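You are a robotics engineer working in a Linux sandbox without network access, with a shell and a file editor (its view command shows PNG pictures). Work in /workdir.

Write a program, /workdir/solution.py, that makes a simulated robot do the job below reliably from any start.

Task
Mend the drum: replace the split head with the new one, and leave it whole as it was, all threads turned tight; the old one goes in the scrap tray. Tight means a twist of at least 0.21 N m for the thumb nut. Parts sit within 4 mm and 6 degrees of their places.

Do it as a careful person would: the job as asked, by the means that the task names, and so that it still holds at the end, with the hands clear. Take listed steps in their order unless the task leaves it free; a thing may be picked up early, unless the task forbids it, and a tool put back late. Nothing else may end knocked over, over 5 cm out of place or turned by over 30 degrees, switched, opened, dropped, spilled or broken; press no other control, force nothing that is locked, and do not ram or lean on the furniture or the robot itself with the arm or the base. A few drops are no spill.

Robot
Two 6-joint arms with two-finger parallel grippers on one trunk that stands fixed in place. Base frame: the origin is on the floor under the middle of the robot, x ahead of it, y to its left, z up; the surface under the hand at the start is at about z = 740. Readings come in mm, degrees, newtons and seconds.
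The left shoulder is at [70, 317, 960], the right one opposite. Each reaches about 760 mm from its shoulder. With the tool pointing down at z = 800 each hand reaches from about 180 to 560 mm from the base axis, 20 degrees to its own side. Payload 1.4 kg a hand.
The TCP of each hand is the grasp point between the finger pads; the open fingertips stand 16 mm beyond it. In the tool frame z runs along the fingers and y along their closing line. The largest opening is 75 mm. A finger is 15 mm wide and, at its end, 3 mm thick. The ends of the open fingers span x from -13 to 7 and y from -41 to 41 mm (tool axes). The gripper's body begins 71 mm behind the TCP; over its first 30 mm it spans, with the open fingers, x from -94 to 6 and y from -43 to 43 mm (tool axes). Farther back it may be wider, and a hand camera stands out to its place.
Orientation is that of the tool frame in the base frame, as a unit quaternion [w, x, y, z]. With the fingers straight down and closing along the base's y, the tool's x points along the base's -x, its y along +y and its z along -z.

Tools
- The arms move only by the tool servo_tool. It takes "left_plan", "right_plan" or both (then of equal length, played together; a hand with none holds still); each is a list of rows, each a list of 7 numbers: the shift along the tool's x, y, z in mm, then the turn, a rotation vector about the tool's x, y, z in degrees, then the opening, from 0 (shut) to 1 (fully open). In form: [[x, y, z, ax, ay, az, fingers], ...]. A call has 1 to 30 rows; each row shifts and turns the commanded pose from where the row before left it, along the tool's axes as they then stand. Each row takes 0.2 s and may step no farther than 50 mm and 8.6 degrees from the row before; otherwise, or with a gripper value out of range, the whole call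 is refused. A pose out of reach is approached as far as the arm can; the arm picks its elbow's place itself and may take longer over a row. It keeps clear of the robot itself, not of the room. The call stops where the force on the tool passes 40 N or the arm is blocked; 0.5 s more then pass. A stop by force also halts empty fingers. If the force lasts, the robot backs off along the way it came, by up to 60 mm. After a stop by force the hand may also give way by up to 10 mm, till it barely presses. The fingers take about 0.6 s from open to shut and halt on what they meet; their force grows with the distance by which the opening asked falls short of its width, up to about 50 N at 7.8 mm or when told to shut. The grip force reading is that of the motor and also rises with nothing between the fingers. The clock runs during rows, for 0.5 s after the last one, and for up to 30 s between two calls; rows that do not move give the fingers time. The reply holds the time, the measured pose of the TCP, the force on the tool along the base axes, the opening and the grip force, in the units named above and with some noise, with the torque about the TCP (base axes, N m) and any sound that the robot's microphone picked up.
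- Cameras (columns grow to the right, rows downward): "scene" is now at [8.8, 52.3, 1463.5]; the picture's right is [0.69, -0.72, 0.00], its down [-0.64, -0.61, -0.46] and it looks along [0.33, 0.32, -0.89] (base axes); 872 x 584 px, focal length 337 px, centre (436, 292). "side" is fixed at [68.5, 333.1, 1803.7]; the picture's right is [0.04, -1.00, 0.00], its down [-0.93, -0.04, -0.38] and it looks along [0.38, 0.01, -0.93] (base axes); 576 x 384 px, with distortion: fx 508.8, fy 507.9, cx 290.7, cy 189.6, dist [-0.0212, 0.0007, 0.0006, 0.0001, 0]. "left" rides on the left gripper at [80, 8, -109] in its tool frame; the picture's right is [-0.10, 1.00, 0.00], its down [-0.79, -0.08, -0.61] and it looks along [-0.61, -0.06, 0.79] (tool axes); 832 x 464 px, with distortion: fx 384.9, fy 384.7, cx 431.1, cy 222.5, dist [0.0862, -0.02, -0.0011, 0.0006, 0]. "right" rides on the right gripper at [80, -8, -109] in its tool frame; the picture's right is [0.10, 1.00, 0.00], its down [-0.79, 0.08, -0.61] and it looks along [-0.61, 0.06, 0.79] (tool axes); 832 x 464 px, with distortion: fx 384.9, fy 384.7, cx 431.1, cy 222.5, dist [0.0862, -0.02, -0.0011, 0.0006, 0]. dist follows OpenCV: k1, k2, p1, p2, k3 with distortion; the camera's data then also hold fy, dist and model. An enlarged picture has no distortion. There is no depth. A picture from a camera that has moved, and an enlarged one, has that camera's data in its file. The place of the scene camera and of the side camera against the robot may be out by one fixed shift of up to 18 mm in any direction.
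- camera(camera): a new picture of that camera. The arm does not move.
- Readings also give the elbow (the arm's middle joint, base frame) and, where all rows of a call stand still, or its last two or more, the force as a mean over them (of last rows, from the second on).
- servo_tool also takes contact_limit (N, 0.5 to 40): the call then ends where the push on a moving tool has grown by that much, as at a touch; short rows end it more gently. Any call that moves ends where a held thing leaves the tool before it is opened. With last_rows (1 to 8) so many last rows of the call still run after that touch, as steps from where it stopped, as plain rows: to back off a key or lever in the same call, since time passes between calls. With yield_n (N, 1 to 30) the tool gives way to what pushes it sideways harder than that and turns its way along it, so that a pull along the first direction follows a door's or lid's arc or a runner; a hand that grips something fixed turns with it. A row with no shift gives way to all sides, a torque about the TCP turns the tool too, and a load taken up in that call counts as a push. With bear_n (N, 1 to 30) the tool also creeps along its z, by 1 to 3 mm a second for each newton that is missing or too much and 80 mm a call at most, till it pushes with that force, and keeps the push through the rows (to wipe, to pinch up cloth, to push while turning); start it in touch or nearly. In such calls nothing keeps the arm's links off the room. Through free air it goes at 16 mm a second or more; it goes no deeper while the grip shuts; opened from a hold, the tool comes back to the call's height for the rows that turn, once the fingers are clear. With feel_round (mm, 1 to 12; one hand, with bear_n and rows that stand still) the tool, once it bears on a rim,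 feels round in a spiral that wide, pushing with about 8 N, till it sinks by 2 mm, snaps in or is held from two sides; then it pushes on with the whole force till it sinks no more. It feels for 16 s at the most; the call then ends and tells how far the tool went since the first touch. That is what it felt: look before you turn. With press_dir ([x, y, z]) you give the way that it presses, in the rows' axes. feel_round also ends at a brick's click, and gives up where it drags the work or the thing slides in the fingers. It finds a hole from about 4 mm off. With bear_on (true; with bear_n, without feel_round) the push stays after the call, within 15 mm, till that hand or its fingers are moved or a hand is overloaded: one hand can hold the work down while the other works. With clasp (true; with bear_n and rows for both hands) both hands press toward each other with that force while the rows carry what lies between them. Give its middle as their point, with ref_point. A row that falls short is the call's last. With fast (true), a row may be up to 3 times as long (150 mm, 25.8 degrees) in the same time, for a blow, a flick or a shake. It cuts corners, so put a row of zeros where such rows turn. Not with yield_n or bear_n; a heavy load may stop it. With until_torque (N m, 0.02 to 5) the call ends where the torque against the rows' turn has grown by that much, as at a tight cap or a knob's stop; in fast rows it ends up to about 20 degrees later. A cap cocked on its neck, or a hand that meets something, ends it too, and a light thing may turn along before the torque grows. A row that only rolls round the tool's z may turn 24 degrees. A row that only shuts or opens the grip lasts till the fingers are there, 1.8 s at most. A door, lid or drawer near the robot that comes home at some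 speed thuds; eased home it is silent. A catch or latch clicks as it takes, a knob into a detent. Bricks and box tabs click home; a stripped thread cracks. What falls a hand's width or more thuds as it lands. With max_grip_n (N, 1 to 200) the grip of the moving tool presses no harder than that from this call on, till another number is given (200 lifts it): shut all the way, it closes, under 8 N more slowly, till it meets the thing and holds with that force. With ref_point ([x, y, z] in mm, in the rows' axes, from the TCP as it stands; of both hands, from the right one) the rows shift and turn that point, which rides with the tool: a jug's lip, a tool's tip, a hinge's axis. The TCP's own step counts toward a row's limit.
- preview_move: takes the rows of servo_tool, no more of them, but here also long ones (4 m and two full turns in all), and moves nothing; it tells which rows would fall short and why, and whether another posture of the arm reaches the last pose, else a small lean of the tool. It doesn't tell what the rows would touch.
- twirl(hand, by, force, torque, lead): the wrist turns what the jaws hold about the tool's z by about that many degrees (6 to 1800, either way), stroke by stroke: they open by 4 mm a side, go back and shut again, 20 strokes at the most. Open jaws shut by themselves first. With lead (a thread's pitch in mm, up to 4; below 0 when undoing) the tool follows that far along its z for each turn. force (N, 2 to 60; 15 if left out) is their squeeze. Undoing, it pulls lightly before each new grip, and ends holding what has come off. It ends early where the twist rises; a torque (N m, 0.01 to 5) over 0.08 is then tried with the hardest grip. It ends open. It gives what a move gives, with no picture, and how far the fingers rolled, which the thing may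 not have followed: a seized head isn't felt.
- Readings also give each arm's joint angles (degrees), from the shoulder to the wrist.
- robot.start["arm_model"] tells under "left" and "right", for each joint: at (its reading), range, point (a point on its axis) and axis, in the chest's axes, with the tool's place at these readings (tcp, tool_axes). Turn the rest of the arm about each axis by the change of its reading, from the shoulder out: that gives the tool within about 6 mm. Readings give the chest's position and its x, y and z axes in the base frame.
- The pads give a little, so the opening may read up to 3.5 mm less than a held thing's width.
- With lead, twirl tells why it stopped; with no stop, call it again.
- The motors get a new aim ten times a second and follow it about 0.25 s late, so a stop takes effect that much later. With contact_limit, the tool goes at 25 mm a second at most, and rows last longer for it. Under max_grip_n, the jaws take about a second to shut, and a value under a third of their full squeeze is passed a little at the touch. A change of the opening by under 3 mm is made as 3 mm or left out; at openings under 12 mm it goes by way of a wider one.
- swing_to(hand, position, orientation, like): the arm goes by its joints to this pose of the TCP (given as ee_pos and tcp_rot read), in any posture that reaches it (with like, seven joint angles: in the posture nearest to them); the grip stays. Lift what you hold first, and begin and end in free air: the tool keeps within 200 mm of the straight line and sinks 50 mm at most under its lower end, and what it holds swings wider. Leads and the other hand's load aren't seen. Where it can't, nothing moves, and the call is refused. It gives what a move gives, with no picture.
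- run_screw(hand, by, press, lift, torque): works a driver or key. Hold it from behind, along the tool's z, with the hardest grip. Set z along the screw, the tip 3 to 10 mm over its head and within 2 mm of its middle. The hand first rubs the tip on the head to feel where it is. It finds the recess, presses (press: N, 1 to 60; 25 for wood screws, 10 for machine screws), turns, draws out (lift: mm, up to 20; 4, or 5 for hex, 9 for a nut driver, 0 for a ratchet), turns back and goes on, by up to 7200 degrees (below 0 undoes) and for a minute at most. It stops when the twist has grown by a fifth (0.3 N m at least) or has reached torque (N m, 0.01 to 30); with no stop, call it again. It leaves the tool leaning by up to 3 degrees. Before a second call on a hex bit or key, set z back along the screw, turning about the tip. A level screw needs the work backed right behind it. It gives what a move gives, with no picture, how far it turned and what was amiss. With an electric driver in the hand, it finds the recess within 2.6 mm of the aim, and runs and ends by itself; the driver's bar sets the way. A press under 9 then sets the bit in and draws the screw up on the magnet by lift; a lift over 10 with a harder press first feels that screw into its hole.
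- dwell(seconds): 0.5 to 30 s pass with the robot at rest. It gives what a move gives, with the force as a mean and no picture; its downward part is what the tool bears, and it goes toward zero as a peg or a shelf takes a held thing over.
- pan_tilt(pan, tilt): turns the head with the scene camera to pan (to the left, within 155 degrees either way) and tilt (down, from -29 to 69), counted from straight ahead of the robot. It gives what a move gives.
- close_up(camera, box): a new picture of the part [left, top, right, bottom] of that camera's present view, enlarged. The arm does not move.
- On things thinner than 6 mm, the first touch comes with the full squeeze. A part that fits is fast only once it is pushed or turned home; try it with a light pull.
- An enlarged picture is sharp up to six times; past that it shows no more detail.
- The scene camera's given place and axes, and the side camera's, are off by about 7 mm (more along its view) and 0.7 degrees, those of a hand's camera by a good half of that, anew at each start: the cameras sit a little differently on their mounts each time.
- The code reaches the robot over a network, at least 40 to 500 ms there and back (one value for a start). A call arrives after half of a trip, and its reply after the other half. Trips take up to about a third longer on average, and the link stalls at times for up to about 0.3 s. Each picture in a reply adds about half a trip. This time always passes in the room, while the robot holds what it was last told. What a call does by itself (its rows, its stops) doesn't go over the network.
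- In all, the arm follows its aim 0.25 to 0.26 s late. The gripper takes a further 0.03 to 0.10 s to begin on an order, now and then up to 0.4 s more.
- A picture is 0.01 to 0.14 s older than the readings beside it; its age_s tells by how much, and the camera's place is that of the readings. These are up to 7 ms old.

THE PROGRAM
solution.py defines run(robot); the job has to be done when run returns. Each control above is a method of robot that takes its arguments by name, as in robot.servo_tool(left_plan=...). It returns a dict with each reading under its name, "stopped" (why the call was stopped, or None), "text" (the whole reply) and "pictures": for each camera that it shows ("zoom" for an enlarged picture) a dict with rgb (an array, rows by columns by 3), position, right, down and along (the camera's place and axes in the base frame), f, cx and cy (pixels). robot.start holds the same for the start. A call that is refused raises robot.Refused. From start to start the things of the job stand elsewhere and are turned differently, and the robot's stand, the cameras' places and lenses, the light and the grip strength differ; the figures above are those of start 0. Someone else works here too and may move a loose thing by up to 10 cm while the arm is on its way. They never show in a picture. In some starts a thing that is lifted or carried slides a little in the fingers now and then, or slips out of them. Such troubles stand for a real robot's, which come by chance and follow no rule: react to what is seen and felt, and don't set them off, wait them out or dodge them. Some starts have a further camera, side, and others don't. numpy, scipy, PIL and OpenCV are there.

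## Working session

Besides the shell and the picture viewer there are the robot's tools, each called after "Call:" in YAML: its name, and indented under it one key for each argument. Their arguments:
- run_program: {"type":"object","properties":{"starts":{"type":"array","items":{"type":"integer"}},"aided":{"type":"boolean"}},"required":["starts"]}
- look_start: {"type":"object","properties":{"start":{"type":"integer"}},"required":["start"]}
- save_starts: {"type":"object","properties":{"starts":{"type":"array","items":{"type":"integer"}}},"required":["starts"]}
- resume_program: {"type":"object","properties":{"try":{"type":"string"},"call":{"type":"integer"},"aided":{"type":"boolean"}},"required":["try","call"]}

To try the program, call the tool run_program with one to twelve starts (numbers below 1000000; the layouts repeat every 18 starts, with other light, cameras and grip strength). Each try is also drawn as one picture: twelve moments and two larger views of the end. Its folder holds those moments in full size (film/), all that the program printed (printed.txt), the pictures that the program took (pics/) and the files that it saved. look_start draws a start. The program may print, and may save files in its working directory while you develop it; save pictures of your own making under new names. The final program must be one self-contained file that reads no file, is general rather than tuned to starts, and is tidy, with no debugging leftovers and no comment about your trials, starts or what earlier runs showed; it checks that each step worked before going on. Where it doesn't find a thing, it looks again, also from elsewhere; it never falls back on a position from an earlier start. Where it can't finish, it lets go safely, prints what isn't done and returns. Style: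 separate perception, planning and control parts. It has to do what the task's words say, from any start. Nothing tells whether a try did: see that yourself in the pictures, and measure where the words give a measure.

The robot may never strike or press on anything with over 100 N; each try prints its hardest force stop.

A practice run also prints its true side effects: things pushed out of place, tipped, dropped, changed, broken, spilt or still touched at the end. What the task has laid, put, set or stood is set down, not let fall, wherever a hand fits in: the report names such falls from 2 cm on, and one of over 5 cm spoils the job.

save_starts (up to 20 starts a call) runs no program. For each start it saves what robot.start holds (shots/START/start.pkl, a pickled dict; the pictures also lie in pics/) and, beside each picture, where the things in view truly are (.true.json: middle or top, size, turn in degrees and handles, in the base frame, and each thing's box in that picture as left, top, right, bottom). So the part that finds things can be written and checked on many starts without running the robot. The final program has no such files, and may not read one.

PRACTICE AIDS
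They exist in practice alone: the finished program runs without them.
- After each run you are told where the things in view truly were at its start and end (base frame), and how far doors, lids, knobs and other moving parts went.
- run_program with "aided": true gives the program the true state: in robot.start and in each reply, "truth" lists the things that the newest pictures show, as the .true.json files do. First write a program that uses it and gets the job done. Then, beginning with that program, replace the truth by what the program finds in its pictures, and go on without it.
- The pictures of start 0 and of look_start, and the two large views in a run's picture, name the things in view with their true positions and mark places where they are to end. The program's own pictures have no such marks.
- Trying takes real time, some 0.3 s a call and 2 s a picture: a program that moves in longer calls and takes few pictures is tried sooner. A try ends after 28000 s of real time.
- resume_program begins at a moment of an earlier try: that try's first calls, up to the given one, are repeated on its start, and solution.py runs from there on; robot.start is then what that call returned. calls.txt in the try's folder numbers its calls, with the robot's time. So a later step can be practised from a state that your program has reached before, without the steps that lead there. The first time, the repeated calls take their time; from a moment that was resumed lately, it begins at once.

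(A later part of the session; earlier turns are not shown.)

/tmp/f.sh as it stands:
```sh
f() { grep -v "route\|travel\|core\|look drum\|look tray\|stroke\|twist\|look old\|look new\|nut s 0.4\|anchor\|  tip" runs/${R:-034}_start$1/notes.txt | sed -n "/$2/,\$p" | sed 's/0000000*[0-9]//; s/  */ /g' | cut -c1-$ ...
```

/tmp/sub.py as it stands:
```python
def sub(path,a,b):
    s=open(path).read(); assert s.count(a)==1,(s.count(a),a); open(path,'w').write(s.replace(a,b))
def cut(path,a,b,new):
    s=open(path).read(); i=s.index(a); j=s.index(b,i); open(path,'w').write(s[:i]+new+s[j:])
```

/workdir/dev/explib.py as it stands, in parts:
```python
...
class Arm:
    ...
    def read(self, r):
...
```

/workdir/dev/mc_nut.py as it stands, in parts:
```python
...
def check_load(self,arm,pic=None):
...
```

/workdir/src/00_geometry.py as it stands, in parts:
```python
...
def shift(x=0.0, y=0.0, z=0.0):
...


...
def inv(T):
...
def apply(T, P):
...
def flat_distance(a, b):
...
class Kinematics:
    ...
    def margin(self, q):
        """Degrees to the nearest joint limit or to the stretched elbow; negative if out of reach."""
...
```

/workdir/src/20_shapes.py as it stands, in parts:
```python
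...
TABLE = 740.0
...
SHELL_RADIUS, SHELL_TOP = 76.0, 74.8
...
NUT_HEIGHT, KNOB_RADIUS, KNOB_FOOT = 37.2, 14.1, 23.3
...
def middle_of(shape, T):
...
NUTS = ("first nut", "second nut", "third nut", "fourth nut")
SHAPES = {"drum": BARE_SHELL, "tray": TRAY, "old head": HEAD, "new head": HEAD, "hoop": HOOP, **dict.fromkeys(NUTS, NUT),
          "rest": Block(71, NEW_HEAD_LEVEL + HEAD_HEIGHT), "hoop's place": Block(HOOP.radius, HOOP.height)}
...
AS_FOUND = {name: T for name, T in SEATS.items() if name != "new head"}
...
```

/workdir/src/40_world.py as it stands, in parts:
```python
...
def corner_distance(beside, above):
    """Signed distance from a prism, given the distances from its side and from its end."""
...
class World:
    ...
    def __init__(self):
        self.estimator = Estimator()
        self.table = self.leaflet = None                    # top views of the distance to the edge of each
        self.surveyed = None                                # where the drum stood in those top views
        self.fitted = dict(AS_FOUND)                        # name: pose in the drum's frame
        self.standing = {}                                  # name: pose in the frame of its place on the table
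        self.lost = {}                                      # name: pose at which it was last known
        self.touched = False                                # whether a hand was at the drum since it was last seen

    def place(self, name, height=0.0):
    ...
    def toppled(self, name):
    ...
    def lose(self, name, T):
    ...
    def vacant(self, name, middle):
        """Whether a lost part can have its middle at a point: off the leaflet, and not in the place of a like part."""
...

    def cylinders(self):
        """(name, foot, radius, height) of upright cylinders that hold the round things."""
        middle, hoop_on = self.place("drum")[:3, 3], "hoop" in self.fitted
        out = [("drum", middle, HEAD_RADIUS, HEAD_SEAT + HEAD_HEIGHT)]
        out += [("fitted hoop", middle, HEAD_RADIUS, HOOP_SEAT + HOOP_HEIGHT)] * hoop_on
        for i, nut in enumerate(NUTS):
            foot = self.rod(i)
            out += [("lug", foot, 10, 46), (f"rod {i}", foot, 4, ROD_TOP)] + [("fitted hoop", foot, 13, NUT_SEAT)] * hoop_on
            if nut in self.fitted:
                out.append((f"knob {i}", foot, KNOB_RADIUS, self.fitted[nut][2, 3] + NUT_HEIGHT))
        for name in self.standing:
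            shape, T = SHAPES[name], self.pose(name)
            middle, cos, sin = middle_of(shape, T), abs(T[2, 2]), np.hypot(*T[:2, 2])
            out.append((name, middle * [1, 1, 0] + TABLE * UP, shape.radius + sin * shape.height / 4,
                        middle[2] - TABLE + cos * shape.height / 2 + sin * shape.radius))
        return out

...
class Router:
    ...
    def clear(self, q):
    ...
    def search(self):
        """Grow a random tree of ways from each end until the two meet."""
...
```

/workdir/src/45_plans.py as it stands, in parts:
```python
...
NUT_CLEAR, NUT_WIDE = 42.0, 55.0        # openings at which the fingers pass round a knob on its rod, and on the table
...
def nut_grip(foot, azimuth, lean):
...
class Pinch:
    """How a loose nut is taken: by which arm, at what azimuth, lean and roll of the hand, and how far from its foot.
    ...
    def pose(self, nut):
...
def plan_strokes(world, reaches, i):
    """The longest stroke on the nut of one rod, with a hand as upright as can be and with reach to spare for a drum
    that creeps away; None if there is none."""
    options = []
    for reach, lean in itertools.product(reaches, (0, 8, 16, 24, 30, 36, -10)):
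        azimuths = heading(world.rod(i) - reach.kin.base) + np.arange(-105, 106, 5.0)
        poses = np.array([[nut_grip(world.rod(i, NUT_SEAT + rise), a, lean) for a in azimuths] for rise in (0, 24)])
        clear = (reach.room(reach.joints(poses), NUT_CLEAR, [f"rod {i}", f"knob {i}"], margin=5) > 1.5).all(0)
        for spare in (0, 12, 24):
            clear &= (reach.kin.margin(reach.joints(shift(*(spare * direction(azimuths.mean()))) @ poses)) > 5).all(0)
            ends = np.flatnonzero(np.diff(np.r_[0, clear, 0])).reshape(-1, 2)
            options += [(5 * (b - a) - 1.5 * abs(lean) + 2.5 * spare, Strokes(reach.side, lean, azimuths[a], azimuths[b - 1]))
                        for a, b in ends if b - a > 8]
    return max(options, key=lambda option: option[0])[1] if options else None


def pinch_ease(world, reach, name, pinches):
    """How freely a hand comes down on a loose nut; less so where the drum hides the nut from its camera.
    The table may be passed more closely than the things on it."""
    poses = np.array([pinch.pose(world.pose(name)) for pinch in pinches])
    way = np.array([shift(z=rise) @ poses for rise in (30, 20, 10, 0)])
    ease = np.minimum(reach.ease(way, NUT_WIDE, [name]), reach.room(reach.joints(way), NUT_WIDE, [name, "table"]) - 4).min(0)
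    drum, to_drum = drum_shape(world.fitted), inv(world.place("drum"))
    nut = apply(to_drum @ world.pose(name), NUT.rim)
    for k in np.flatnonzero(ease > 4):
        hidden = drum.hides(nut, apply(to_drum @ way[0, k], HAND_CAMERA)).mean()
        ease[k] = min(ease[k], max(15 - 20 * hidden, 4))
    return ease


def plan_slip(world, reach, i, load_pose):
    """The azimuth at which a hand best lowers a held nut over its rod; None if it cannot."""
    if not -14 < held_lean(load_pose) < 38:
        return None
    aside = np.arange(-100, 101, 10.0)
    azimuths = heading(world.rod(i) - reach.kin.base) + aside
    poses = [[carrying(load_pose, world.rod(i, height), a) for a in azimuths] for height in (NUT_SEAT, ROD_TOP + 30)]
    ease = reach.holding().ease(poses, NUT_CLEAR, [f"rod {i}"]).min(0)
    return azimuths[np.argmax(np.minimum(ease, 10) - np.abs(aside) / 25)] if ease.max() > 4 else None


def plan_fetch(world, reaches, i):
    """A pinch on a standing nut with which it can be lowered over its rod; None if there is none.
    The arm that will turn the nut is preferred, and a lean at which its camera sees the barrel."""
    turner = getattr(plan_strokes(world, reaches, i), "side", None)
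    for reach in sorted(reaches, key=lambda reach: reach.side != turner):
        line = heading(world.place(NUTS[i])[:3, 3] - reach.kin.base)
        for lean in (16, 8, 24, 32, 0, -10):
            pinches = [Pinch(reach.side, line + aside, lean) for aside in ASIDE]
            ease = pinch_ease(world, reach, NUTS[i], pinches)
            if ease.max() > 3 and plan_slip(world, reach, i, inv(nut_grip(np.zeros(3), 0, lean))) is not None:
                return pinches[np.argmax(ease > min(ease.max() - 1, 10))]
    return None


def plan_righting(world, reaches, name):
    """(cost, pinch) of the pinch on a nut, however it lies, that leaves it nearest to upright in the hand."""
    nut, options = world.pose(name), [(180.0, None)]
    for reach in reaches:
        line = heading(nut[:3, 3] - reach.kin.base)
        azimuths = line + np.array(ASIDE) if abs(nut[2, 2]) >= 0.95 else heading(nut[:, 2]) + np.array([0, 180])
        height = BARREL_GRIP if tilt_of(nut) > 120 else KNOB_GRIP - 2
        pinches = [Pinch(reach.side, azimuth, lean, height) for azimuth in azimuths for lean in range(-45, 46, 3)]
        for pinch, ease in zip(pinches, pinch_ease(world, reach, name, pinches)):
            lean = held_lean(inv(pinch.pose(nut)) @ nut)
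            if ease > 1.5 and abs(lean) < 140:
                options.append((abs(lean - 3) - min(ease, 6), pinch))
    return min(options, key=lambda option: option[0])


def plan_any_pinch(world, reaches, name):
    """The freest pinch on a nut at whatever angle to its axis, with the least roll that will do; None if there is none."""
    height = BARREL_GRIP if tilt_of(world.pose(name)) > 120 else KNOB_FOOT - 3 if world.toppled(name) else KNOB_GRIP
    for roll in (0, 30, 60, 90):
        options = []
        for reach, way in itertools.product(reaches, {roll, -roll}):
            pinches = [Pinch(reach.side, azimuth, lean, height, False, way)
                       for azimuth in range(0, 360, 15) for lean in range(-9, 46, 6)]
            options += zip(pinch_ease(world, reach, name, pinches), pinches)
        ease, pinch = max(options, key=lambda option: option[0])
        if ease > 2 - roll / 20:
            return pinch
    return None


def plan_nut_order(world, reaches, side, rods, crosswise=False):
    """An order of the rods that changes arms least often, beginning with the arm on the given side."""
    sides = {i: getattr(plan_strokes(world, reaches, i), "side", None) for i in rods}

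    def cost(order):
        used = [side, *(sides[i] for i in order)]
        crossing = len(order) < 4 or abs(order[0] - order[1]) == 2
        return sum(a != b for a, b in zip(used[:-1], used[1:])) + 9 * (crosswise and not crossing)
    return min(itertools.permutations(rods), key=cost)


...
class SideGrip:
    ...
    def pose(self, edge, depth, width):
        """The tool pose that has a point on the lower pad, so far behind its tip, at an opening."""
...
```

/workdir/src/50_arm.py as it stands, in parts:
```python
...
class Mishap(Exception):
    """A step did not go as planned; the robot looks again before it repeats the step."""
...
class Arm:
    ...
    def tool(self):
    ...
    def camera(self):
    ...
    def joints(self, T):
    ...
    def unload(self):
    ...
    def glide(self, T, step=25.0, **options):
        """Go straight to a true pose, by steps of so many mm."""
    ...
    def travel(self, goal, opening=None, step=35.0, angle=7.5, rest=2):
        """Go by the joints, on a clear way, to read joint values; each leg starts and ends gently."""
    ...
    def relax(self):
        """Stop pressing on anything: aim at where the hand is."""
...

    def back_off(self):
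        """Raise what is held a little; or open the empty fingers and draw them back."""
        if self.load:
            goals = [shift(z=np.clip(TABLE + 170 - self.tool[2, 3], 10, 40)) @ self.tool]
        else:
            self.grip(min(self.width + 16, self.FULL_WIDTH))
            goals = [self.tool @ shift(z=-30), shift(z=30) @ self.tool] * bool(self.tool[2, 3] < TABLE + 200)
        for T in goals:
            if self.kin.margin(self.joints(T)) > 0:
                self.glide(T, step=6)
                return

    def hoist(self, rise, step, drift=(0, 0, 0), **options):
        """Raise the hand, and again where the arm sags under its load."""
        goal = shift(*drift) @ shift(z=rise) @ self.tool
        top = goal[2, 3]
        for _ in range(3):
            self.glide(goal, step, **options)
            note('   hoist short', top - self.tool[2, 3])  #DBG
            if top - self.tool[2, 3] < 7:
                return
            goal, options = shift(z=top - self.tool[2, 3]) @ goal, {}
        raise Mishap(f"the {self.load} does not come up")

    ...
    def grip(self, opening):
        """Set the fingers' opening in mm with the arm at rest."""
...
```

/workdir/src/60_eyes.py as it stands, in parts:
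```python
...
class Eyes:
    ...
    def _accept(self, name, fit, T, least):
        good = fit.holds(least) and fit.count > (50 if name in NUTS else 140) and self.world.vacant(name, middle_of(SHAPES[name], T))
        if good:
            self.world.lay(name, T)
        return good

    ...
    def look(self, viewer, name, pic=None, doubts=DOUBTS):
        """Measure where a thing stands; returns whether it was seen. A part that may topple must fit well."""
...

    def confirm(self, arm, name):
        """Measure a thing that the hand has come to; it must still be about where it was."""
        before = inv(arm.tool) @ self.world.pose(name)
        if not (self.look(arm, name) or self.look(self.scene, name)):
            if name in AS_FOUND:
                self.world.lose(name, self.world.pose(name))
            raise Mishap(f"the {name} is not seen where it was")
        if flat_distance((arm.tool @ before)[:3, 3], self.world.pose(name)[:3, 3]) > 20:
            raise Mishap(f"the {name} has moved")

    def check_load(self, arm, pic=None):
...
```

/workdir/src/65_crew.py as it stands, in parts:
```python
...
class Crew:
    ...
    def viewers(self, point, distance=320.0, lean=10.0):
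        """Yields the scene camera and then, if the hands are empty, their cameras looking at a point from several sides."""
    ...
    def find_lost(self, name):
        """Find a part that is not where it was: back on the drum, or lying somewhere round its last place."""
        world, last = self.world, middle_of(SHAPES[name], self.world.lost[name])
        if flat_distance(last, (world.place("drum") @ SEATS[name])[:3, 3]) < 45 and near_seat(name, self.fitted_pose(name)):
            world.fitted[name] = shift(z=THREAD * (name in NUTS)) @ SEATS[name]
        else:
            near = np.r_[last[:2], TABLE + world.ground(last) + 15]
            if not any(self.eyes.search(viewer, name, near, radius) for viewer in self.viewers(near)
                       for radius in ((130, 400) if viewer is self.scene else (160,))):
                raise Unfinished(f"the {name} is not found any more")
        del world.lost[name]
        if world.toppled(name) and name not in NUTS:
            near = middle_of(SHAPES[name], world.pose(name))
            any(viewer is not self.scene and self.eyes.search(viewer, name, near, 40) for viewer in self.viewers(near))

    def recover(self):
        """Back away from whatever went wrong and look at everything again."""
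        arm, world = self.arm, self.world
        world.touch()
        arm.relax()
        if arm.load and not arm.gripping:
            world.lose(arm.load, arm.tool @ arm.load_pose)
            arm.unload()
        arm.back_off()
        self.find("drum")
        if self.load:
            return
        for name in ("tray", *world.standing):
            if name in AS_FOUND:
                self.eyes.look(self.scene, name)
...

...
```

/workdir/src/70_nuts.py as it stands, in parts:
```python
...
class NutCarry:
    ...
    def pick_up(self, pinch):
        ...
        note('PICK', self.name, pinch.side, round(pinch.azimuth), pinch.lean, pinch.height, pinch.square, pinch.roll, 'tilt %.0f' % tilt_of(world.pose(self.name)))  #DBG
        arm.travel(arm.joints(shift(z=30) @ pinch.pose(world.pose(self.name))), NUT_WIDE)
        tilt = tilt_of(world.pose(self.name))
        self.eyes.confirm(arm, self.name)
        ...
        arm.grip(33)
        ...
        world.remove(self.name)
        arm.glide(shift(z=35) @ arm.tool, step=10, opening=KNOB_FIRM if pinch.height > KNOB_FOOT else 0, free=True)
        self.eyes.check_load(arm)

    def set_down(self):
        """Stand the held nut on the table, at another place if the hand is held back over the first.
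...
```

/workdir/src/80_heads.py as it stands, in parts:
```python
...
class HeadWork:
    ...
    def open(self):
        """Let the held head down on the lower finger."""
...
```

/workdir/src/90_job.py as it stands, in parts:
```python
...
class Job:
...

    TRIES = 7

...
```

```bash
cd /workdir && . /tmp/f.sh; for s in 103 107 104; do echo "== $s"; f $s "TOPPLED" 400 140 | grep -n "TOPPLED\|PICK\|MISHAP\|settle\|spot\|  lay\|fallen" | awk 'NR<=46' | cut -c1-150; done
```

```text
== 103
1:TOPPLED 0 [610.4 25.79 740. ]
2: fallen first nut # 575 sup 0.83 n 146 sur 0 est [570.3 79.7 758.5] tilt 180 toward 33 true [568, 82, 758] -165 180
3: fallen first nut # 576 sup 0.82 n 146 sur 0 est [569.5 79.6 759.5] tilt 180 toward 55 true [568, 82, 758] -165 180
4:PICK fourth nut right 18 16 32.7 True 0 tilt 0
6: settle miss [0.95 1.13 0.26] lead [0 0 0]
8:TOPPLED 3 [ 473.16 -107.05 740. ]
9: fallen first nut # 605 sup 0.82 n 147 sur 0 est [569.1 79.6 759.6] tilt 180 toward 30 
10: fallen fourth nut # 607 sup 0.80 n 147 sur 0 est [ 483.8 -169.5 757.8] tilt 180 toward -74 
11: fallen fourth nut # 608 sup 0.81 n 146 sur 0 est [ 481.8 -168.8 761. ] tilt 180 toward -60 
13:PICK fourth nut right 67 45 8.0 True 0 tilt 180
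14: fallen fourth nut # 611 sup 0.71 n 145 sur 0 est [ 483.7 -167.8 759.1] tilt 179 toward 43 
15: settle miss [-0.11 1.55 0.42] lead [0 0 0]
20: fallen fourth nut # 623 sup 0.64 n 138 sur 4 est [ 413.8 -435. 756.2] tilt 70 toward -103 true [415, -428, 752] -45 72
21:PICK fourth nut right -103 -45 30.7 True 0 tilt 70
22: fallen fourth nut # 627 sup 0.75 n 130 sur 1 est [ 414.9 -430. 755.7] tilt 71 toward -104 true [415, -428, 752] -45 72
23: settle miss [ 5.22 0.73 -8.5 ] lead [0 0 0]
24: settle miss [ 5.07 0.72 -8.35] lead [-1.57 -0.22 2.55]
25: settle miss [ 5. 1.07 -8.33] lead [-3.09 -0.44 5.06]
26: settle miss [ 4.62 1.31 -8.14] lead [-4.59 -0.76 7. ]
27: settle miss [ 3.99 1.23 -9.11] lead [-5.98 -1.15 7. ]
28:MISHAP # 632 settle < pick_up < fetch < fit_nuts | the fingers did not get round what they should grip
29: fallen first nut # 647 sup 0.81 n 147 sur 0 est [569.2 79.6 759.4] tilt 180 toward 36 true [568, 82, 758] -165 180
30: fallen fourth nut # 649 sup 0.71 n 152 sur 1 est [ 413.5 -429. 755.7] tilt 68 toward -106 true [415, -428, 752] -45 72
31:PICK fourth nut right -106 -45 30.7 True 0 tilt 68
32: fallen fourth nut # 652 sup 0.78 n 132 sur 1 est [ 415.5 -427.7 755.3] tilt 71 toward -104 true [415, -428, 752] -45 72
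33: settle miss [ 7.26 -1.33 -8.05] lead [0 0 0]
34: settle miss [ 7.48 -0.34 -9. ] lead [-2.18 0.4 2.41]
35: settle miss [ 7.22 -0.19 -8.87] lead [-4.42 0.5 5.11]
36: settle miss [ 7.01 -0.16 -8.79] lead [-6.59 0.55 7. ]
37: settle miss [ 6.78 -1.32 -9.95] lead [-7. 0.6 7. ]
38:MISHAP # 657 settle < pick_up < fetch < fit_nuts | the fingers did not get round what they should grip
39: fallen first nut # 673 sup 0.81 n 147 sur 0 est [569.3 79.5 759.3] tilt 180 toward 28 true [568, 82, 758] -165 180
40: fallen fourth nut # 675 sup 0.73 n 144 sur 0 est [ 414.3 -429.7 754.1] tilt 72 toward -104 true [415, -428, 752] -45 72
41:PICK fourth nut right -104 -42 30.7 True 0 tilt 72
42: fallen fourth nut # 678 sup 0.78 n 132 sur 0 est [ 415.5 -428. 755.3] tilt 71 toward -104 true [415, -428, 752] -45 72
43: settle miss [ 1.72 0.33 -3.93] lead [0 0 0]
49:PICK first nut left -73 45 8.0 True 0 tilt 180
50: fallen first nut # 764 sup 0.65 n 144 sur 0 est [570.1 79.7 758.6] tilt 179 toward -31 true [568, 82, 758] -165 180
51: settle miss [-1.09 1.09 0.03] lead [0 0 0]
56: fallen first nut # 776 sup 0.81 n 139 sur 4 est [554. 261.5 752.2] tilt 71 toward 86 true [552, 259, 752] 173 72
57:PICK first nut left 266 45 30.7 True 0 tilt 71
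58: fallen first nut # 779 sup 0.74 n 73 sur 1 est [552. 256.3 751.2] tilt 72 toward 84 true [552, 259, 752] 173 72
59: settle miss [-1.1 3.83 -3.38] lead [0 0 0]
60: settle miss [ 0.87 -0.05 0.51] lead [ 0.33 -1.15 1.01]
62: spot [496. 174. 740.] 64 lean -27
66:PICK first nut left -16 24 32.7 True 0 tilt 0
== 107
1:TOPPLED 0 [ 536.4 -168.27 740. ]
2: fallen first nut # 524 sup 0.83 n 114 sur 0 est [ 498.5 -226.4 762.9] tilt 180 toward -4 true [505, -231, 758] 42 180
3: fallen first nut # 525 sup 0.80 n 114 sur 0 est [ 496.5 -225.6 765.8] tilt 179 toward -18 true [505, -231, 758] 42 180
4:PICK fourth nut right 9 16 32.7 True 0 tilt 0
6: settle miss [-0.58 -0.99 -0.58] lead [0 0 0]
8:TOPPLED 3 [ 460.61 -185.4 740. ]
9: fallen first nut # 554 sup 0.83 n 146 sur 0 est [ 497.5 -228.1 765.7] tilt 179 toward -16 
10: fallen fourth nut # 555 sup 0.84 n 145 sur 0 est [ 525.2 -207.1 763.6] tilt 180 toward -11 
11: fallen fourth nut # 556 sup 0.84 n 143 sur 0 est [ 525.3 -207.1 763.5] tilt 180 toward -10 
13:PICK first nut right 34 45 8.0 True 0 tilt 179
14: fallen first nut # 559 sup 0.49 n 71 sur 3 est [ 498.9 -234.3 761. ] tilt 178 toward -71 
15: settle miss [ 0.91 -0.13 -0.34] lead [0 0 0]
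20: fallen first nut # 571 sup 0.68 n 148 sur 16 est [ 360.3 -612.6 755.5] tilt 87 toward -142 
21:PICK first nut right -142 -42 30.7 True 0 tilt 87
22: fallen first nut # 575 sup 0.57 n 144 sur 0 est [ 360.4 -612.5 757.2] tilt 87 toward -142 
23: settle miss [ 3.63 2.05 -4.82] lead [0 0 0]
24: settle miss [ 3.06 2.12 -4.61] lead [-1.09 -0.62 1.45]
25: settle miss [ 3.06 2.28 -4.58] lead [-2.01 -1.25 2.83]
26: settle miss [ 2.85 2.37 -4.64] lead [-2.93 -1.93 4.2 ]
27: settle miss [ 2.74 2.44 -4.62] lead [-3.78 -2.65 5.6 ]
29: spot [ 580. -114. 740.] 45 lean 45
33:PICK first nut right 45 24 32.7 True 0 tilt 0
35: settle miss [1.98 0.75 1.91] lead [0 0 0]
41:PICK second nut right 27 16 32.7 True 0 tilt 0
43: settle miss [-0.11 0.49 0.85] lead [0 0 0]
49:PICK third nut right 73 16 32.7 True 0 tilt 0
51: settle miss [2.24 1.55 1.25] lead [0 0 0]
57:PICK fourth nut right 36 45 8.0 True 0 tilt 180
58: fallen fourth nut # 841 sup 0.69 n 146 sur 3 est [ 529.2 -209.4 757.7] tilt 179 toward -112 
59: settle miss [-0.33 0.75 -0.42] lead [0 0 0]
64: fallen fourth nut # 854 sup 0.65 n 138 sur 4 est [ 421.2 -562.2 753.3] tilt 72 toward 50 true [425, -563, 752] -57 73
65:PICK fourth nut right 50 -6 30.7 True 0 tilt 72
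66: fallen fourth nut # 858 sup 0.67 n 140 sur 0 est [ 421.5 -562.5 754.3] tilt 72 toward 50 true [425, -563, 752] -57 73
67: settle miss [-0.44 -0.36 -0.33] lead [0 0 0]
72: fallen fourth nut # 870 sup 0.68 n 143 sur 1 est [ 413.7 -567.7 754.5] tilt 72 toward -141 true [417, -568, 752] 113 73
73:PICK fourth nut right -141 -45 30.7 True 0 tilt 72
74: fallen fourth nut # 873 sup 0.70 n 133 sur 0 est [ 411.1 -568. 753.1] tilt 72 toward -141 true [417, -568, 752] 113 73
75: settle miss [ 7.81 4.51 -7.93] lead [0 0 0]
76: settle miss [ 7.83 4.59 -8.24] lead [-2.34 -1.35 2.38]
77: settle miss [ 7.44 4.88 -8.45] lead [-4.69 -2.73 4.85]
78: settle miss [ 7.63 5.27 -8.76] lead [-6.92 -4.19 7. ]
79: settle miss [ 9.37 5.52 -10.29] lead [-7. -5.78 7. ]
80:MISHAP # 878 settle < pick_up < fetch < fit_nuts | the fingers did not get round what they should grip
81: fallen fourth nut # 889 sup 0.77 n 145 sur 0 est [ 413.8 -567.3 752.1] tilt 71 toward -142 true [417, -568, 752] 113 73
82:PICK fourth nut right -142 -42 30.7 True 0 tilt 71
83: fallen fourth nut # 892 sup 0.72 n 135 sur 0 est [ 413.1 -566.5 753.1] tilt 72 toward -141 true [417, -568, 752] 113 73
== 104
1:TOPPLED 2 [ 442.45 -158.87 740. ]
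2: fallen third nut # 580 sup 0.68 n 125 sur 0 est [ 397.3 -118.2 758.8] tilt 72 toward -171 true [401, -113, 752] 116 73
3: fallen third nut # 581 sup 0.65 n 125 sur 0 est [ 397.6 -118.3 758.2] tilt 72 toward -171 true [401, -113, 752] 116 73
4:PICK first nut left -20 16 32.7 True 0 tilt 0
6: settle miss [-1.92 -0.43 0.79] lead [0 0 0]
8:TOPPLED 0 [522.54 161.97 740. ]
9: fallen third nut # 609 sup 0.64 n 121 sur 0 est [ 396.4 -117.7 758.8] tilt 72 toward -171 true [401, -113, 752] 116 73
10: fallen first nut # 611 sup 0.80 n 146 sur 0 est [473. 203. 761.2] tilt 180 toward -20 true [473, 207, 758] -162 180
11: fallen first nut # 612 sup 0.79 n 146 sur 0 est [472.7 202.9 761.6] tilt 180 toward -54 true [473, 207, 758] -162 180
13:PICK first nut left 67 -42 8.0 True 0 tilt 180
14: fallen first nut # 615 sup 0.70 n 150 sur 1 est [472.5 202.9 757.9] tilt 179 toward -133 true [473, 207, 758] -162 180
15: settle miss [-0.3 -0.85 -0.24] lead [0 0 0]
20: fallen first nut # 627 sup 0.52 n 146 sur 3 est [524. 243.2 750.6] tilt 67 toward -89 true [521, 250, 754] 9 90
21:PICK first nut left 91 39 30.7 True 0 tilt 67
22: fallen first nut # 631 sup 0.45 n 59 sur 1 est [522.1 247.1 752.1] tilt 65 toward -89 true [521, 250, 754] 9 90
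23: settle miss [-0.48 -0.54 -1.62] lead [0 0 0]
25:MISHAP # 634 _send < play < glide < pick_up < fetch < fit_nuts | stopped in row 7 (left hand): the held thing left the tool; the commanded p
26: fallen third nut # 650 sup 0.63 n 124 sur 0 est [ 396.2 -117.4 759.2] tilt 72 toward -171 true [401, -113, 752] 116 73
27: fallen first nut # 652 sup 0.74 n 131 sur 0 est [497. 261.9 754.6] tilt 71 toward -106 true [497, 266, 752] 16 72
28: fallen first nut # 653 sup 0.74 n 131 sur 0 est [497.8 262.3 753.5] tilt 71 toward -106 true [497, 266, 752] 16 72
29:PICK first nut left -106 -24 30.7 True 0 tilt 71
30: fallen first nut # 656 sup 0.81 n 143 sur 1 est [498.4 262.9 749.2] tilt 70 toward -105 true [497, 266, 752] 16 72
31: settle miss [ 0.88 0.72 -5.2 ] lead [0 0 0]
32: settle miss [ 2.21 0.8 -4.29] lead [-0.26 -0.22 1.56]
33: settle miss [ 2.41 0.85 -4.2 ] lead [-0.92 -0.46 2.85]
34: settle miss [ 2.1 0.93 -4.21] lead [-1.65 -0.71 4.11]
35: settle miss [ 2.23 0.87 -4.04] lead [-2.28 -0.99 5.37]
37: spot [508. 138. 740.] -45 lean 46
41:PICK first nut left -20 16 32.7 True 0 tilt 0
43: settle miss [ 1.36 -0.82 0.57] lead [0 0 0]
49:PICK second nut left -69 16 32.7 True 0 tilt 0
53:MISHAP # 758 confirm < pick_up < fetch < fit_nuts | the second nut is not seen where it was
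54: fallen third nut # 773 sup 0.66 n 123 sur 0 est [ 396.1 -117.4 759.7] tilt 72 toward -171 
55: fallen second nut # 775 sup 0.78 n 132 sur 0 est [478.8 138.7 759.7] tilt 180 toward 88 
56: fallen second nut # 776 sup 0.77 n 132 sur 0 est [477.9 138.4 761.1] tilt 180 toward 53 
57:PICK second nut left -101 45 8.0 True 0 tilt 180
58: fallen second nut # 779 sup 0.58 n 146 sur 1 est [478.2 137.1 758.6] tilt 178 toward 34 
59: settle miss [-0.13 -0.01 -0.65] lead [0 0 0]
64: fallen second nut # 792 sup 0.81 n 139 sur 5 est [552.8 294.6 751.3] tilt 72 toward -80 true [551, 297, 752] 1 72
65:PICK second nut left 100 27 30.7 True 0 tilt 72
66: fallen second nut # 795 sup 0.48 n 73 sur 1 est [552.7 295.5 754.6] tilt 72 toward -81 true [551, 297, 752] 1 72
67: settle miss [1.91 0.66 0.38] lead [0 0 0]
69: spot [352. 126. 740.] 49 lean -46
73:PICK second nut left -31 16 32.7 True 0 tilt 0
76: settle miss [ 0.18 -1.13 -0.44] lead [0 0 0]
82:PICK fourth nut right 24 24 32.7 True 0 tilt 0
```

```bash
cd /workdir && grep -H "MISHAP.*left the tool" runs/0{1,2,3}*/notes.txt | sed 's/runs.//; s/.notes.txt:MISHAP//; s/_send < play < //; s/: the held.*//' | cut -c1-130; . /tmp/f.sh; f 104 "PICK fourth nut right 24" 400 140 | grep "TOPPLED\|PICK\|MISHAP\|spot\|  lay\|fallen\|held" | head -40 | cut -c1-150
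```

```text
019_start2 # 458 travel < set_down < remove_hoop | stopped in row 9 (left hand)
019_start2 # 487 travel < leave_in_tray < scrap_old_head | stopped in row 20 (right hand)
023_start41 # 957 stroke < tighten < tighten_nuts | stopped in row 11 (right hand)
025_start38 # 506 glide < hoist < take < remove_hoop | stopped in row 13 (left hand)
025_start44 # 506 glide < hoist < take < take_hoop < fit_hoop | stopped in row 14 (left hand)
025_start58 # 496 travel < put_on < fit_hoop | stopped in row 5 (left hand)
027_start219 # 458 glide < hoist < lift < take_from_shell < scrap_old_head | stopped in row 4 (left hand)
027_start222 # 398 travel < set_down < stand < remove_nuts | stopped in row 10 (left hand)
027_start226 # 542 travel < put_on < fit_hoop | stopped in row 6 (right hand)
033_start235 # 546 glide < hoist < take < take_hoop < fit_hoop | stopped in row 12 (left hand)
033_start235 # 572 glide < hoist < take < take_hoop < fit_hoop | stopped in row 12 (left hand)
034_start102 # 521 travel < put_on < fit_hoop | stopped in row 4 (left hand)
034_start104 # 634 glide < pick_up < fetch < fit_nuts | stopped in row 7 (left hand)
034_start105 # 418 glide < hoist < take < remove_hoop | stopped in row 17 (left hand)
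PICK fourth nut right 24 24 32.7 True 0 tilt 0
 held fourth nut # 899 sup 0.63 n 99 moved [ 0.3 0. -0.5 0.3 -0.2 -0. ] tilt 0.3 w 27.9 est [570.4 -78.3 790.5] true [569, -73, 789] -107 0
 spot [568. -90. 740.] 47 lean 24
 held fourth nut # 902 sup 0.69 n 99 moved [ 0.1 0. -0.1 0.1 -0.1 -0. ] tilt 0.5 w 27.9 est [564.8 -90.7 777.3] true [564, -84, 777] -83 1
PICK fourth nut right 48 24 32.7 True 0 tilt 0
 held fourth nut # 914 sup 0.75 n 99 moved [ 0.8 0. 0.1 0.2 -0.3 -0. ] tilt 0.4 w 27.9 est [570.7 -88. 790.4] true [570, -83, 790] -83 0
 spot [568. -90. 740.] 22 lean 24
 held fourth nut # 917 sup 0.63 n 99 moved [ 0.1 0. -0.2 -0.1 0. 0. ] tilt 0.3 w 27.9 est [567. -90.7 775.1] true [567, -86, 774] -109 1
PICK fourth nut right 47 24 32.7 True 0 tilt 0
 held fourth nut # 929 sup 0.77 n 100 moved [ 0.5 0. 0. -0.4 -0.3 0. ] tilt 0.6 w 27.9 est [572.1 -91.1 793.9] true [571, -86, 793] -108 1
 spot [568. -90. 740.] 47 lean 24
 held fourth nut # 932 sup 0.72 n 100 moved [-0. -0. 0.1 0.1 0. -0. ] tilt 0.4 w 27.9 est [569.3 -90.5 780.3] true [570, -87, 780] -109 0
PICK fourth nut right 47 24 32.7 True 0 tilt 0
 held fourth nut # 944 sup 0.77 n 91 moved [ 0.6 0. -0.2 -0.3 -0.2 0. ] tilt 0.3 w 27.9 est [572.1 -91.6 793.4] true [571, -86, 793] -108 1
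 spot [556. -90. 740.] 23 lean 24
 held fourth nut # 947 sup 0.63 n 91 moved [ 0.1 0. -0.1 -0.3 -0.1 0. ] tilt 0.4 w 27.9 est [555.7 -91.6 776.8] true [557, -88, 776] -133 1
PICK fourth nut right 23 24 32.7 True 0 tilt 0
 held fourth nut # 959 sup 0.69 n 91 moved [ 0.2 -0. 0.4 -0.1 -0.4 0. ] tilt 0.3 w 27.8 est [558.7 -92.8 794. ] true [558, -87, 794] -133 0
 spot [556. -90. 740.] 23 lean 24
 held fourth nut # 962 sup 0.61 n 91 moved [ 0.1 -0. -0.1 -0.2 0.1 0. ] tilt 0.3 w 27.8 est [556.5 -89.7 780.2] true [558, -86, 781] -133 1
MISHAP # 967 fetch < fit_nuts | the fourth nut cannot be brought to its rod
 fallen third nut # 979 sup 0.63 n 121 sur 0 est [ 395. -118.2 759.6] tilt 72 toward -171 true [401, -113, 752] 116 73
PICK third nut right 45 39 20.3 False 0 tilt 72
 fallen third nut # 984 sup 0.31 n 87 sur 27 est [ 407. -104.6 775.4] tilt 71 toward -168 true [401, -113, 752] 116 73
 fallen third nut # 985 sup 0.46 n 45 sur 8 est [ 402.3 -107. 759.9] tilt 69 toward -160 true [401, -113, 752] 116 73
MISHAP # 985 confirm < pick_up < righting < fetch < fit_nuts | the third nut is not seen where it was
 fallen third nut # 999 sup 0.70 n 125 sur 0 est [ 396.5 -117. 758.3] tilt 72 toward -171 true [401, -113, 752] 116 73
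 fallen third nut # 1000 sup 0.65 n 125 sur 0 est [ 396. -116.9 759.1] tilt 72 toward -171 true [401, -113, 752] 116 73
PICK third nut right 45 39 20.3 False 0 tilt 72
 fallen third nut # 1004 sup 0.24 n 87 sur 28 est [ 404.2 -108.3 776.3] tilt 65 toward -165 true [401, -113, 752] 116 73
 fallen third nut # 1005 sup 0.22 n 41 sur 2 est [ 389.9 -118.5 758.1] tilt 73 toward -175 true [401, -113, 752] 116 73
MISHAP # 1005 confirm < pick_up < righting < fetch < fit_nuts | the third nut is not seen where it was
 fallen third nut # 1018 sup 0.71 n 121 sur 0 est [ 400. -117.4 753.8] tilt 72 toward -171 true [401, -113, 752] 116 73
 fallen third nut # 1019 sup 0.65 n 121 sur 0 est [ 397. -116.6 759.7] tilt 72 toward -171 true [401, -113, 752] 116 73
PICK third nut left 270 9 20.3 False 30 tilt 72
 fallen third nut # 1023 sup 0.00 n 0 sur 0 est [ 397. -116.6 759.7] tilt 72 toward -171 true [401, -113, 752] 116 73
 fallen third nut # 1024 sup 0.24 n 39 sur 1 est [ 392.9 -116.1 758.9] tilt 73 toward -169 true [401, -113, 752] 116 73
MISHAP # 1024 confirm < pick_up < righting < fetch < fit_nuts | the third nut is not seen where it was
 fallen third nut # 1038 sup 0.70 n 122 sur 0 est [ 400.3 -117.6 753.1] tilt 72 toward -171 true [401, -113, 752] 116 73
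 fallen third nut # 1039 sup 0.64 n 121 sur 0 est [ 398.2 -116.9 757.5] tilt 72 toward -171 true [401, -113, 752] 116 73
```

```bash
cd /workdir && cp -r src old/src_034 && sed -n 1,22p src/00_geometry.py && grep -n "^def \|^class " src/00_geometry.py src/10_edges.py | tr '\n' ' ' && sed -n '/^class Fit/,/^def /p' src/10_edges.py && cat dev/mc_any.py && . /tmp/f.sh; grep "MISHAP" runs/034_start102/notes.txt | cut -c1-260 | head -8
```

```text
"""Replaces the split head of a small drum.

The scene camera finds the parts; the hands' cameras measure them again before every grip and, in doing so,
calibrate the arms. The thumb nuts and the hoop come off and are set down on the table, the split head goes in
the scrap tray, and the drum is put together with the new head and tightened crosswise.
"""

import collections
import copy
import itertools

import cv2
import numpy as np
from scipy.spatial.transform import Rotation

# ======================================================================================
# Geometry (mm and degrees; poses are 4 x 4 matrices)
# ======================================================================================

UP = np.array([0.0, 0.0, 1.0])


src/00_geometry.py:23:def unit(v): src/00_geometry.py:28:def rotvec(v): src/00_geometry.py:32:def logrot(R): src/00_geometry.py:36:def ortho(R): src/00_geometry.py:41:def pose(R, p): src/00_geometry.py:47:def shift(x=0.0, y=0.0, z=0.0): src/00_geometry.py:51:def turn(x=0.0, y=0.0, z=0.0): src/00_geometry.py:55:def upright(x, y, z, yaw=0.0): src/00_geometry.py:59:def inv(T): src/00_geometry.py:63:def apply(T, P): src/00_geometry.py:67:def twist(x): src/00_geometry.py:71:def untwist(T): src/00_geometry.py:75:def between(A, B, share): src/00_geometry.py:79:def gentle_shares(count): src/00_geometry.py:85:def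 heading(v): src/00_geometry.py:89:def direction(yaw): src/00_geometry.py:93:def wrap(angle, period=360.0): src/00_geometry.py:97:def tilt_of(T): src/00_geometry.py:101:def levelled(T, z): src/00_geometry.py:105:def flat_distance(a, b): src/00_geometry.py:109:def tool_turn(azimuth, lean=0.0, roll=0.0): src/00_geometry.py:114:def axis_rot(axis, angle): src/00_geometry.py:126:class Kinematics: src/10_edges.py:7:class Picture: src/10_edges.py:91:def edge_rows(P, tangent, dark=None): src/10_edges.py:100:def moved_rows(T, rows): src/10_edges.py:105:def circle(r, z, step=3.0, dark=None): src/10_edges.py:113:def polyline(points, step=2.0, dark=None): src/10_edges.py:121:def outline(profile, eye, step=2.0, dark=0, ends=(True, True)): src/10_edges.py:144:def behind_cylinder(P, eye, r, z0, z1, hollow=False): src/10_edges.py:159:def behind_box(P, eye, lo, hi): src/10_edges.py:165:def visible_edges(pic, shape, T, others=()): src/10_edges.py:183:def match_edges(pic, px, normal, signed, reach): src/10_edges.py:195:def edge_jacobian(pic, T, points, px, normal): src/10_edges.py:201:class Fit: src/10_edges.py:217:def refine(pic, shape, T, prior, prior_info, reaches, others=()): src/10_edges.py:236:def best_shifts(pic, shape, T, radius, cell, others): src/10_edges.py:258:def locate(pic, shape, guess, cov, others=()): src/10_edges.py:286:def locate_held(pic, shape, guess, sigma, others=()): src/10_edges.py:299:def best_spin(pic, shape, fit, sigma, others=()): class Fit:
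    """A fitted pose with its information matrix and how well its edge samples were matched."""

    def __init__(self, T, info=None, hits=(), surprise=0.0):
        self.T, self.surprise = T, surprise
        self.info = np.zeros((6, 6)) if info is None else info
        self.count, self.found = len(hits), float(np.sum(hits))
        self.support = self.found / max(self.count, 1)
        self.merit = self.found / (self.count + 15) * np.exp(-surprise / 400)
        self.evidence = (self.found - 0.2 * self.count) * np.exp(-surprise / 400)

    def holds(self, least):
        """Whether enough of the shape's edges were found, and near enough to where they were expected."""
        return self.support > least and self.found > 12 and self.surprise < 40


def refine(pic, shape, T, prior, prior_info, reaches, others=()):
import sys,copy
src=open('/workdir/dev/mock.py').read(); exec(src[:src.index('for LAYOUT in')])
rng=np.random.default_rng(0)
def best(W,reaches,name,leans,rolls,width,height):
    nut=W.pose(name); out=-999
    for reach in reaches:
        poses=np.array([shift(*apply(nut,height*UP))@tool_turn(a,l,r)@shift(*-PINCH) for a in range(0,360,15) for l in leans for r in rolls])
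        way=np.array([shift(z=z)@poses for z in (30,0)])
        out=max(out,np.minimum(reach.ease(way,width,[name]),reach.room(reach.joints(way),width,[name,'table'])-4).min(0).max())
    return round(out)
for LAYOUT in [int(a) for a in sys.argv[2:]]:
    robot=Mock(); job=Job(robot)
    while job.steps[0][0]!='put the thumb nuts back': job.persist(job.steps.pop(0)[1])
    for trial in range(int(sys.argv[1])):
        j=copy.deepcopy(job,{id(START):START}); W=j.world; i=int(rng.integers(4)); name=NUTS[i]; p0=W.pose(name)[:3,3]; W.remove(name)
        while True:
            p=p0+rng.uniform(30,100)*direction(rng.uniform(0,360)); tilt=[180,72,180][trial%3]
            T=rested(NUT,upright(*p,rng.uniform(0,360))@turn(y=tilt)@shift(z=-18),TABLE)
            gap=W.clearance(rim_balls(NUT,T),['table']).min()
            if gap>5 and TopView.lookup(W.table,W.on_map(p))>20: break
        W.lay(name,T); R=j.crew.reaches; h=BARREL_GRIP if tilt>120 else KNOB_FOOT-3; w=30 if tilt>120 else 46
        b=best(W,R,name,range(-9,46,6),(0,),55,h)
        if b<=0:
            sys.stdout.write(f"{LAYOUT} {tilt} {p[:2].round()} gap {gap:.0f}: {b} lean60 {best(W,R,name,range(-21,64,6),(0,),55,h)} narrow {best(W,R,name,range(-9,46,6),(0,),w,h)} roll {best(W,R,name,range(-9,46,6),(0,-30,30,-60,60,-90,90),55,h)} both {best(W,R,name,range(-9,46,6),(0,-30,30,-60,60,-90,90),w,h)} r45 {best(W,R,name,range(-9,58,6),(0,-25,25,-50,50),w,h)}\n"); sys.stdout.flush()
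    sys.stdout.write(f"done {LAYOUT}\n")
MISHAP # 521 _send < play < travel < put_on < fit_hoop | stopped in row 4 (left hand): the held thing left the tool; the commanded pose is now the measured one
MISHAP # 768 confirm < pick_up < fetch < fit_nuts | the second nut is not seen where it was
MISHAP # 771 _send < play < glide < back_off < recover | a pose is beyond the right arm's reach
MISHAP # 774 _send < play < glide < back_off < recover | a pose is beyond the right arm's reach
MISHAP # 777 _send < play < glide < back_off < recover | a pose is beyond the right arm's reach
MISHAP # 780 _send < play < glide < back_off < recover | a pose is beyond the right arm's reach
MISHAP # 783 _send < play < glide < back_off < recover | a pose is beyond the right arm's reach
MISHAP # 786 _send < play < glide < back_off < recover | a pose is beyond the right arm's reach
```

```bash
cd /workdir && cat > /tmp/e1.py <<'EOF'
exec(open('/tmp/sub.py').read())
sub('src/00_geometry.py','import collections\nimport copy','import collections\nimport contextlib\nimport copy')
cut('src/50_arm.py','    def back_off(self):','    def hoist(','''    def back_off(self):
        """Raise what is held a little; or open the empty fingers and draw them back, by another way where one is barred."""
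        if self.load:
            goals = [shift(z=np.clip(TABLE + 170 - self.tool[2, 3], 10, 40)) @ self.tool]
        else:
            self.grip(min(self.width + 16, self.FULL_WIDTH))
            goals = [self.tool @ shift(z=-30), shift(z=30) @ self.tool] * bool(self.tool[2, 3] < TABLE + 200)
        for T in goals:
            if self.kin.margin(self.joints(T)) > 0:
                with contextlib.suppress(Mishap):
                    self.glide(T, step=6)
                    return

''')
sub('src/65_crew.py','''        arm.relax()
        if arm.load and not arm.gripping:
            world.lose(arm.load, arm.tool @ arm.load_pose)
            arm.unload()
        arm.back_off()
''','''        with contextlib.suppress(Mishap):
            arm.relax()
        if arm.load and not arm.gripping:
            world.lose(arm.load, arm.tool @ arm.load_pose)
            arm.unload()
        with contextlib.suppress(Mishap):
            arm.back_off()
''')
sub('src/65_crew.py','''        del world.lost[name]
        if world.toppled(name) and name not in NUTS:
            near = middle_of(SHAPES[name], world.pose(name))
            any(viewer is not self.scene and self.eyes.search(viewer, name, near, 40) for viewer in self.viewers(near))
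''','''            world.just_found.add(name)
        del world.lost[name]
''')
sub('src/40_world.py','''        self.touched = False  ''','''        self.just_found = set()                             # parts that were lost, and that no hand has come to since
        self.missed = []                                    # tool poses of the pinches that have failed on a nut
        self.touched = False  ''')
sub('src/40_world.py','''    def cylinders(self):''','''    def possible(self, name, T):
        """Whether a lost part can lie at a pose: in a vacant place, and neither in the table nor in the shell."""
        x, y, z = apply(inv(self.place("drum")) @ T, SHAPES[name].rim).T
        gap = np.minimum(z, corner_distance(np.hypot(x, y) - SHELL_RADIUS, z - SHELL_TOP))
        return gap.min() > -15 and self.vacant(name, middle_of(SHAPES[name], T))

    def cylinders(self):''')
sub('src/60_eyes.py',"self.world.vacant(name, middle_of(SHAPES[name], T))\n        if good","self.world.possible(name, T)\n        if good")
cut('src/60_eyes.py','    def confirm(self','        if flat_distance((arm.tool @ before)','''    def confirm(self, arm, name):
        """Measure a thing that the hand has come to; it must still be about where it was.
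        One that a search has just found may be out of sight behind the hand."""
        before, just_found = inv(arm.tool) @ self.world.pose(name), name in self.world.just_found
        self.world.just_found.discard(name)
        if not (self.look(arm, name) or self.look(self.scene, name) or just_found):
            if name in AS_FOUND:
                self.world.lose(name, self.world.pose(name))
            raise Mishap(f"the {name} is not seen where it was")
''')
sub('src/45_plans.py','''    """How freely a hand comes down on a loose nut; less so where the drum hides the nut from its camera.
    The table may be passed more closely than the things on it."""''','''    """How freely a hand comes down on a loose nut; less so where the drum hides the nut from its camera, and where
    it has failed before. The table may be passed more closely than the things on it."""''')
sub('src/45_plans.py','''        ease[k] = min(ease[k], max(15 - 20 * hidden, 4))
''','''        ease[k] = min(ease[k], max(15 - 20 * hidden, 4))
    for T in world.missed:
        alike = np.abs((poses - T) * [1, 1, 1, 0.02]).max((1, 2)) < 0.2
        ease[alike] = np.minimum(ease[alike], 5) - 3
''')
sub('src/45_plans.py','''def plan_slip(world, reach, i, load_pose):
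    """The azimuth at which a hand best lowers a held nut over its rod; None if it cannot."""''','''def plan_slip(world, reach, i, load_pose, least=1.5):
    """The azimuth at which a hand best lowers a held nut over its rod; None if it cannot, with the least ease given."""''')
sub('src/45_plans.py',"np.abs(aside) / 25)] if ease.max() > 4 else None","np.abs(aside) / 25)] if ease.max() > least else None")
sub('src/45_plans.py',"inv(nut_grip(np.zeros(3), 0, lean))) is not None","inv(nut_grip(np.zeros(3), 0, lean)), 4) is not None")
sub('src/45_plans.py',"for lean in range(-45, 46, 3)]","for lean in range(-36, 46, 3)]")
cut('src/45_plans.py','    for roll in (0, 30, 60, 90):\n        options = []','def plan_nut_order','''    options = []
    for roll in (0, 30, 60, 90):
        for reach, way in itertools.product(reaches, {roll, -roll}):
            pinches = [Pinch(reach.side, azimuth, lean, height, False, way)
                       for azimuth in range(0, 360, 15) for lean in range(-9, 46, 6)]
            options += zip(pinch_ease(world, reach, name, pinches), pinches)
        ease, pinch = max(options, key=lambda option: option[0])
        if ease > 2 - roll / 20:
            break
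    return pinch if ease > -6 else None


''')
sub('src/90_job.py','TRIES = 7','TRIES = 9')
EOF
python3 /tmp/e1.py && cat dev/mc_nut.py && sed -n '/def plan_slip/,/^def plan_fetch/p' src/45_plans.py
```

```text
# Monte-Carlo of moved / toppled nuts on the mock robot
import sys,copy
src=open('/workdir/dev/mock.py').read(); exec(src[:src.index('for LAYOUT in')])
rng=np.random.default_rng(int(os.environ.get('SEED',0)))
def find_lost(self,name):
    T=self.world.lost.pop(name); t=tilt_of(T)
    T=nut_at_rest(T) if 45<t<125 else rested(NUT,upright(*middle_of(NUT,T),0)@turn(y=0 if t<12 else 180 if t>140 else 72)@shift(z=-18),TABLE)
    self.world.lay(name,T)
Crew.find_lost=find_lost
def check_load(self,arm,pic=None):
    if arm.load in NUTS and not getattr(arm,'noised',None) is arm.load_pose:
        arm.hold(arm.load,shift(*PINCH)@turn(y=rng.normal(0,2.5))@shift(*-PINCH)@arm.load_pose); arm.noised=arm.load_pose
for LAYOUT in [int(a) for a in sys.argv[2:]]:
    Eyes.check_load=lambda *a,**k: None
    robot=Mock(); job=Job(robot)
    while job.steps[0][0]!='put the thumb nuts back': job.persist(job.steps.pop(0)[1])
    Eyes.check_load=check_load; res=[]
    for trial in range(int(sys.argv[1])):
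        j=copy.deepcopy(job,{id(START):START}); W=j.world; i=int(rng.integers(4)); name=NUTS[i]; p0=W.pose(name)[:3,3]; W.remove(name)
        while True:
            p=p0+rng.uniform(10,100)*direction(rng.uniform(0,360)); tilt=[0,72,72,180][trial%4]
            T=rested(NUT,upright(*p,rng.uniform(0,360))@turn(y=tilt)@shift(z=-18),TABLE)
            if W.clearance(rim_balls(NUT,T),['table']).min()>3 and TopView.lookup(W.table,W.on_map(p))>20: break
        gap=W.clearance(rim_balls(NUT,T),['table']).min(); W.lay(name,T); N.clear()
        try:
            j.persist(lambda: NutCarry(j.crew,i).fetch()); r=str(sum(l.startswith('PICK') for l in N))+'!'*sum(l.startswith('MISHAP') for l in N)
        except Unfinished as e: r=f'FAIL({p[:2].round()} gap {gap:.0f} {e})'
        res.append({0:'s',72:'l',180:'u'}[tilt]+r)
        if len(r)>1 or int(r)>4: open(f'/tmp/mc_{LAYOUT}_{trial}.txt','w').write('\n'.join(l for l in N if not l.startswith(('   ','INSERT','PRINT'))))
    sys.stdout.write(f"{LAYOUT}: {' '.join(res)}\n"); sys.stdout.flush()
def plan_slip(world, reach, i, load_pose, least=1.5):
    """The azimuth at which a hand best lowers a held nut over its rod; None if it cannot, with the least ease given."""
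    if not -14 < held_lean(load_pose) < 38:
        return None
    aside = np.arange(-100, 101, 10.0)
    azimuths = heading(world.rod(i) - reach.kin.base) + aside
    poses = [[carrying(load_pose, world.rod(i, height), a) for a in azimuths] for height in (NUT_SEAT, ROD_TOP + 30)]
    ease = reach.holding().ease(poses, NUT_CLEAR, [f"rod {i}"]).min(0)
    return azimuths[np.argmax(np.minimum(ease, 10) - np.abs(aside) / 25)] if ease.max() > least else None


def plan_fetch(world, reaches, i):
```

```bash
cd /workdir && cat > /tmp/e2.py <<'EOF'
exec(open('/tmp/sub.py').read())
sub('src/45_plans.py',"    return azimuths[np.argmax(np.minimum(ease, 10) - np.abs(aside) / 25)] if ease.max() > least else None",
"    merit = np.where(ease > least, np.minimum(ease, 10) - np.abs(aside) / 25, -np.inf)\n    return azimuths[merit.argmax()] if ease.max() > least else None")
sub('src/70_nuts.py','''        arm.travel(arm.joints(shift(z=30) @ pinch.pose(world.pose(self.name))), NUT_WIDE)
''','''        world.missed.append(pinch.pose(world.pose(self.name)))
        arm.travel(arm.joints(shift(z=30) @ world.missed[-1]), NUT_WIDE)
''')
sub('src/70_nuts.py','''if pinch.height > KNOB_FOOT else 0, free=True)
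        self.eyes.check_load(arm)
''','''if pinch.height > KNOB_FOOT else 0, free=True)
        self.eyes.check_load(arm)
        world.missed.clear()
''')
sub('src/40_world.py','# tool poses of the pinches that have failed on a nut','# tool poses of the pinches tried since a nut was last lifted')
EOF
python3 /tmp/e2.py && (timeout 550 python3 dev/mc_nut.py 12 0 1 2 3 4 5 6 7 8 > /tmp/a.txt 2>&1 & timeout 550 python3 dev/mc_nut.py 12 9 10 11 12 13 14 15 16 17 > /tmp/b.txt 2>&1; wait); cut -c1-220 /tmp/a.txt /tmp/b.txt
```

```text
0: s1 l3 l3 u3 s1 l3 l3 u3 s1 l3 l3 u3
1: s1 l3 l2 u3 s1 l3 l3 u3 s2 l2 l2 u3
2: s1 l3 l3 u4 s3 l3 l3 u3 s1 l3 l3 u3
3: s1 l3 l3 u2 s1 l4 l3 u3 s1 l2 l3 u2
4: s1 l3 l3 u3 s1 l3 l3 u3 s1 l2 l2 u4
5: s1 l2 l3 u3 s1 l3 l3 u3 s1 l2 l3 u4
6: s1 l2 l3 u3 s1 l3 l3 u3 s1 l3 lFAIL([569. -44.] gap 22 there is no place for the first nut) u3
7: s1 l3 l2 u2 s2 l4 l2 u4 s1 l2 l3 u2
8: s1 l2 l2 u3 s1 l3 l3 u4 s1 l3 l3 u4
9: s1 l2 l3 u3 s1 l2 l3 u3 s1 l3 l3 u3
10: s1 l2 l3 u2 s1 l2 l3 u3 s1 l3 l3 u3
Traceback (most recent call last):
  File "/workdir/dev/mc_nut.py", line 16, in <module>
    while job.steps[0][0]!='put the thumb nuts back': job.persist(job.steps.pop(0)[1])
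                                                      ~~~~~~~~~~~^^^^^^^^^^^^^^^^^^^^^
  File "<string>", line 3226, in persist
  File "<string>", line 25, in survey
KeyError: 11
```

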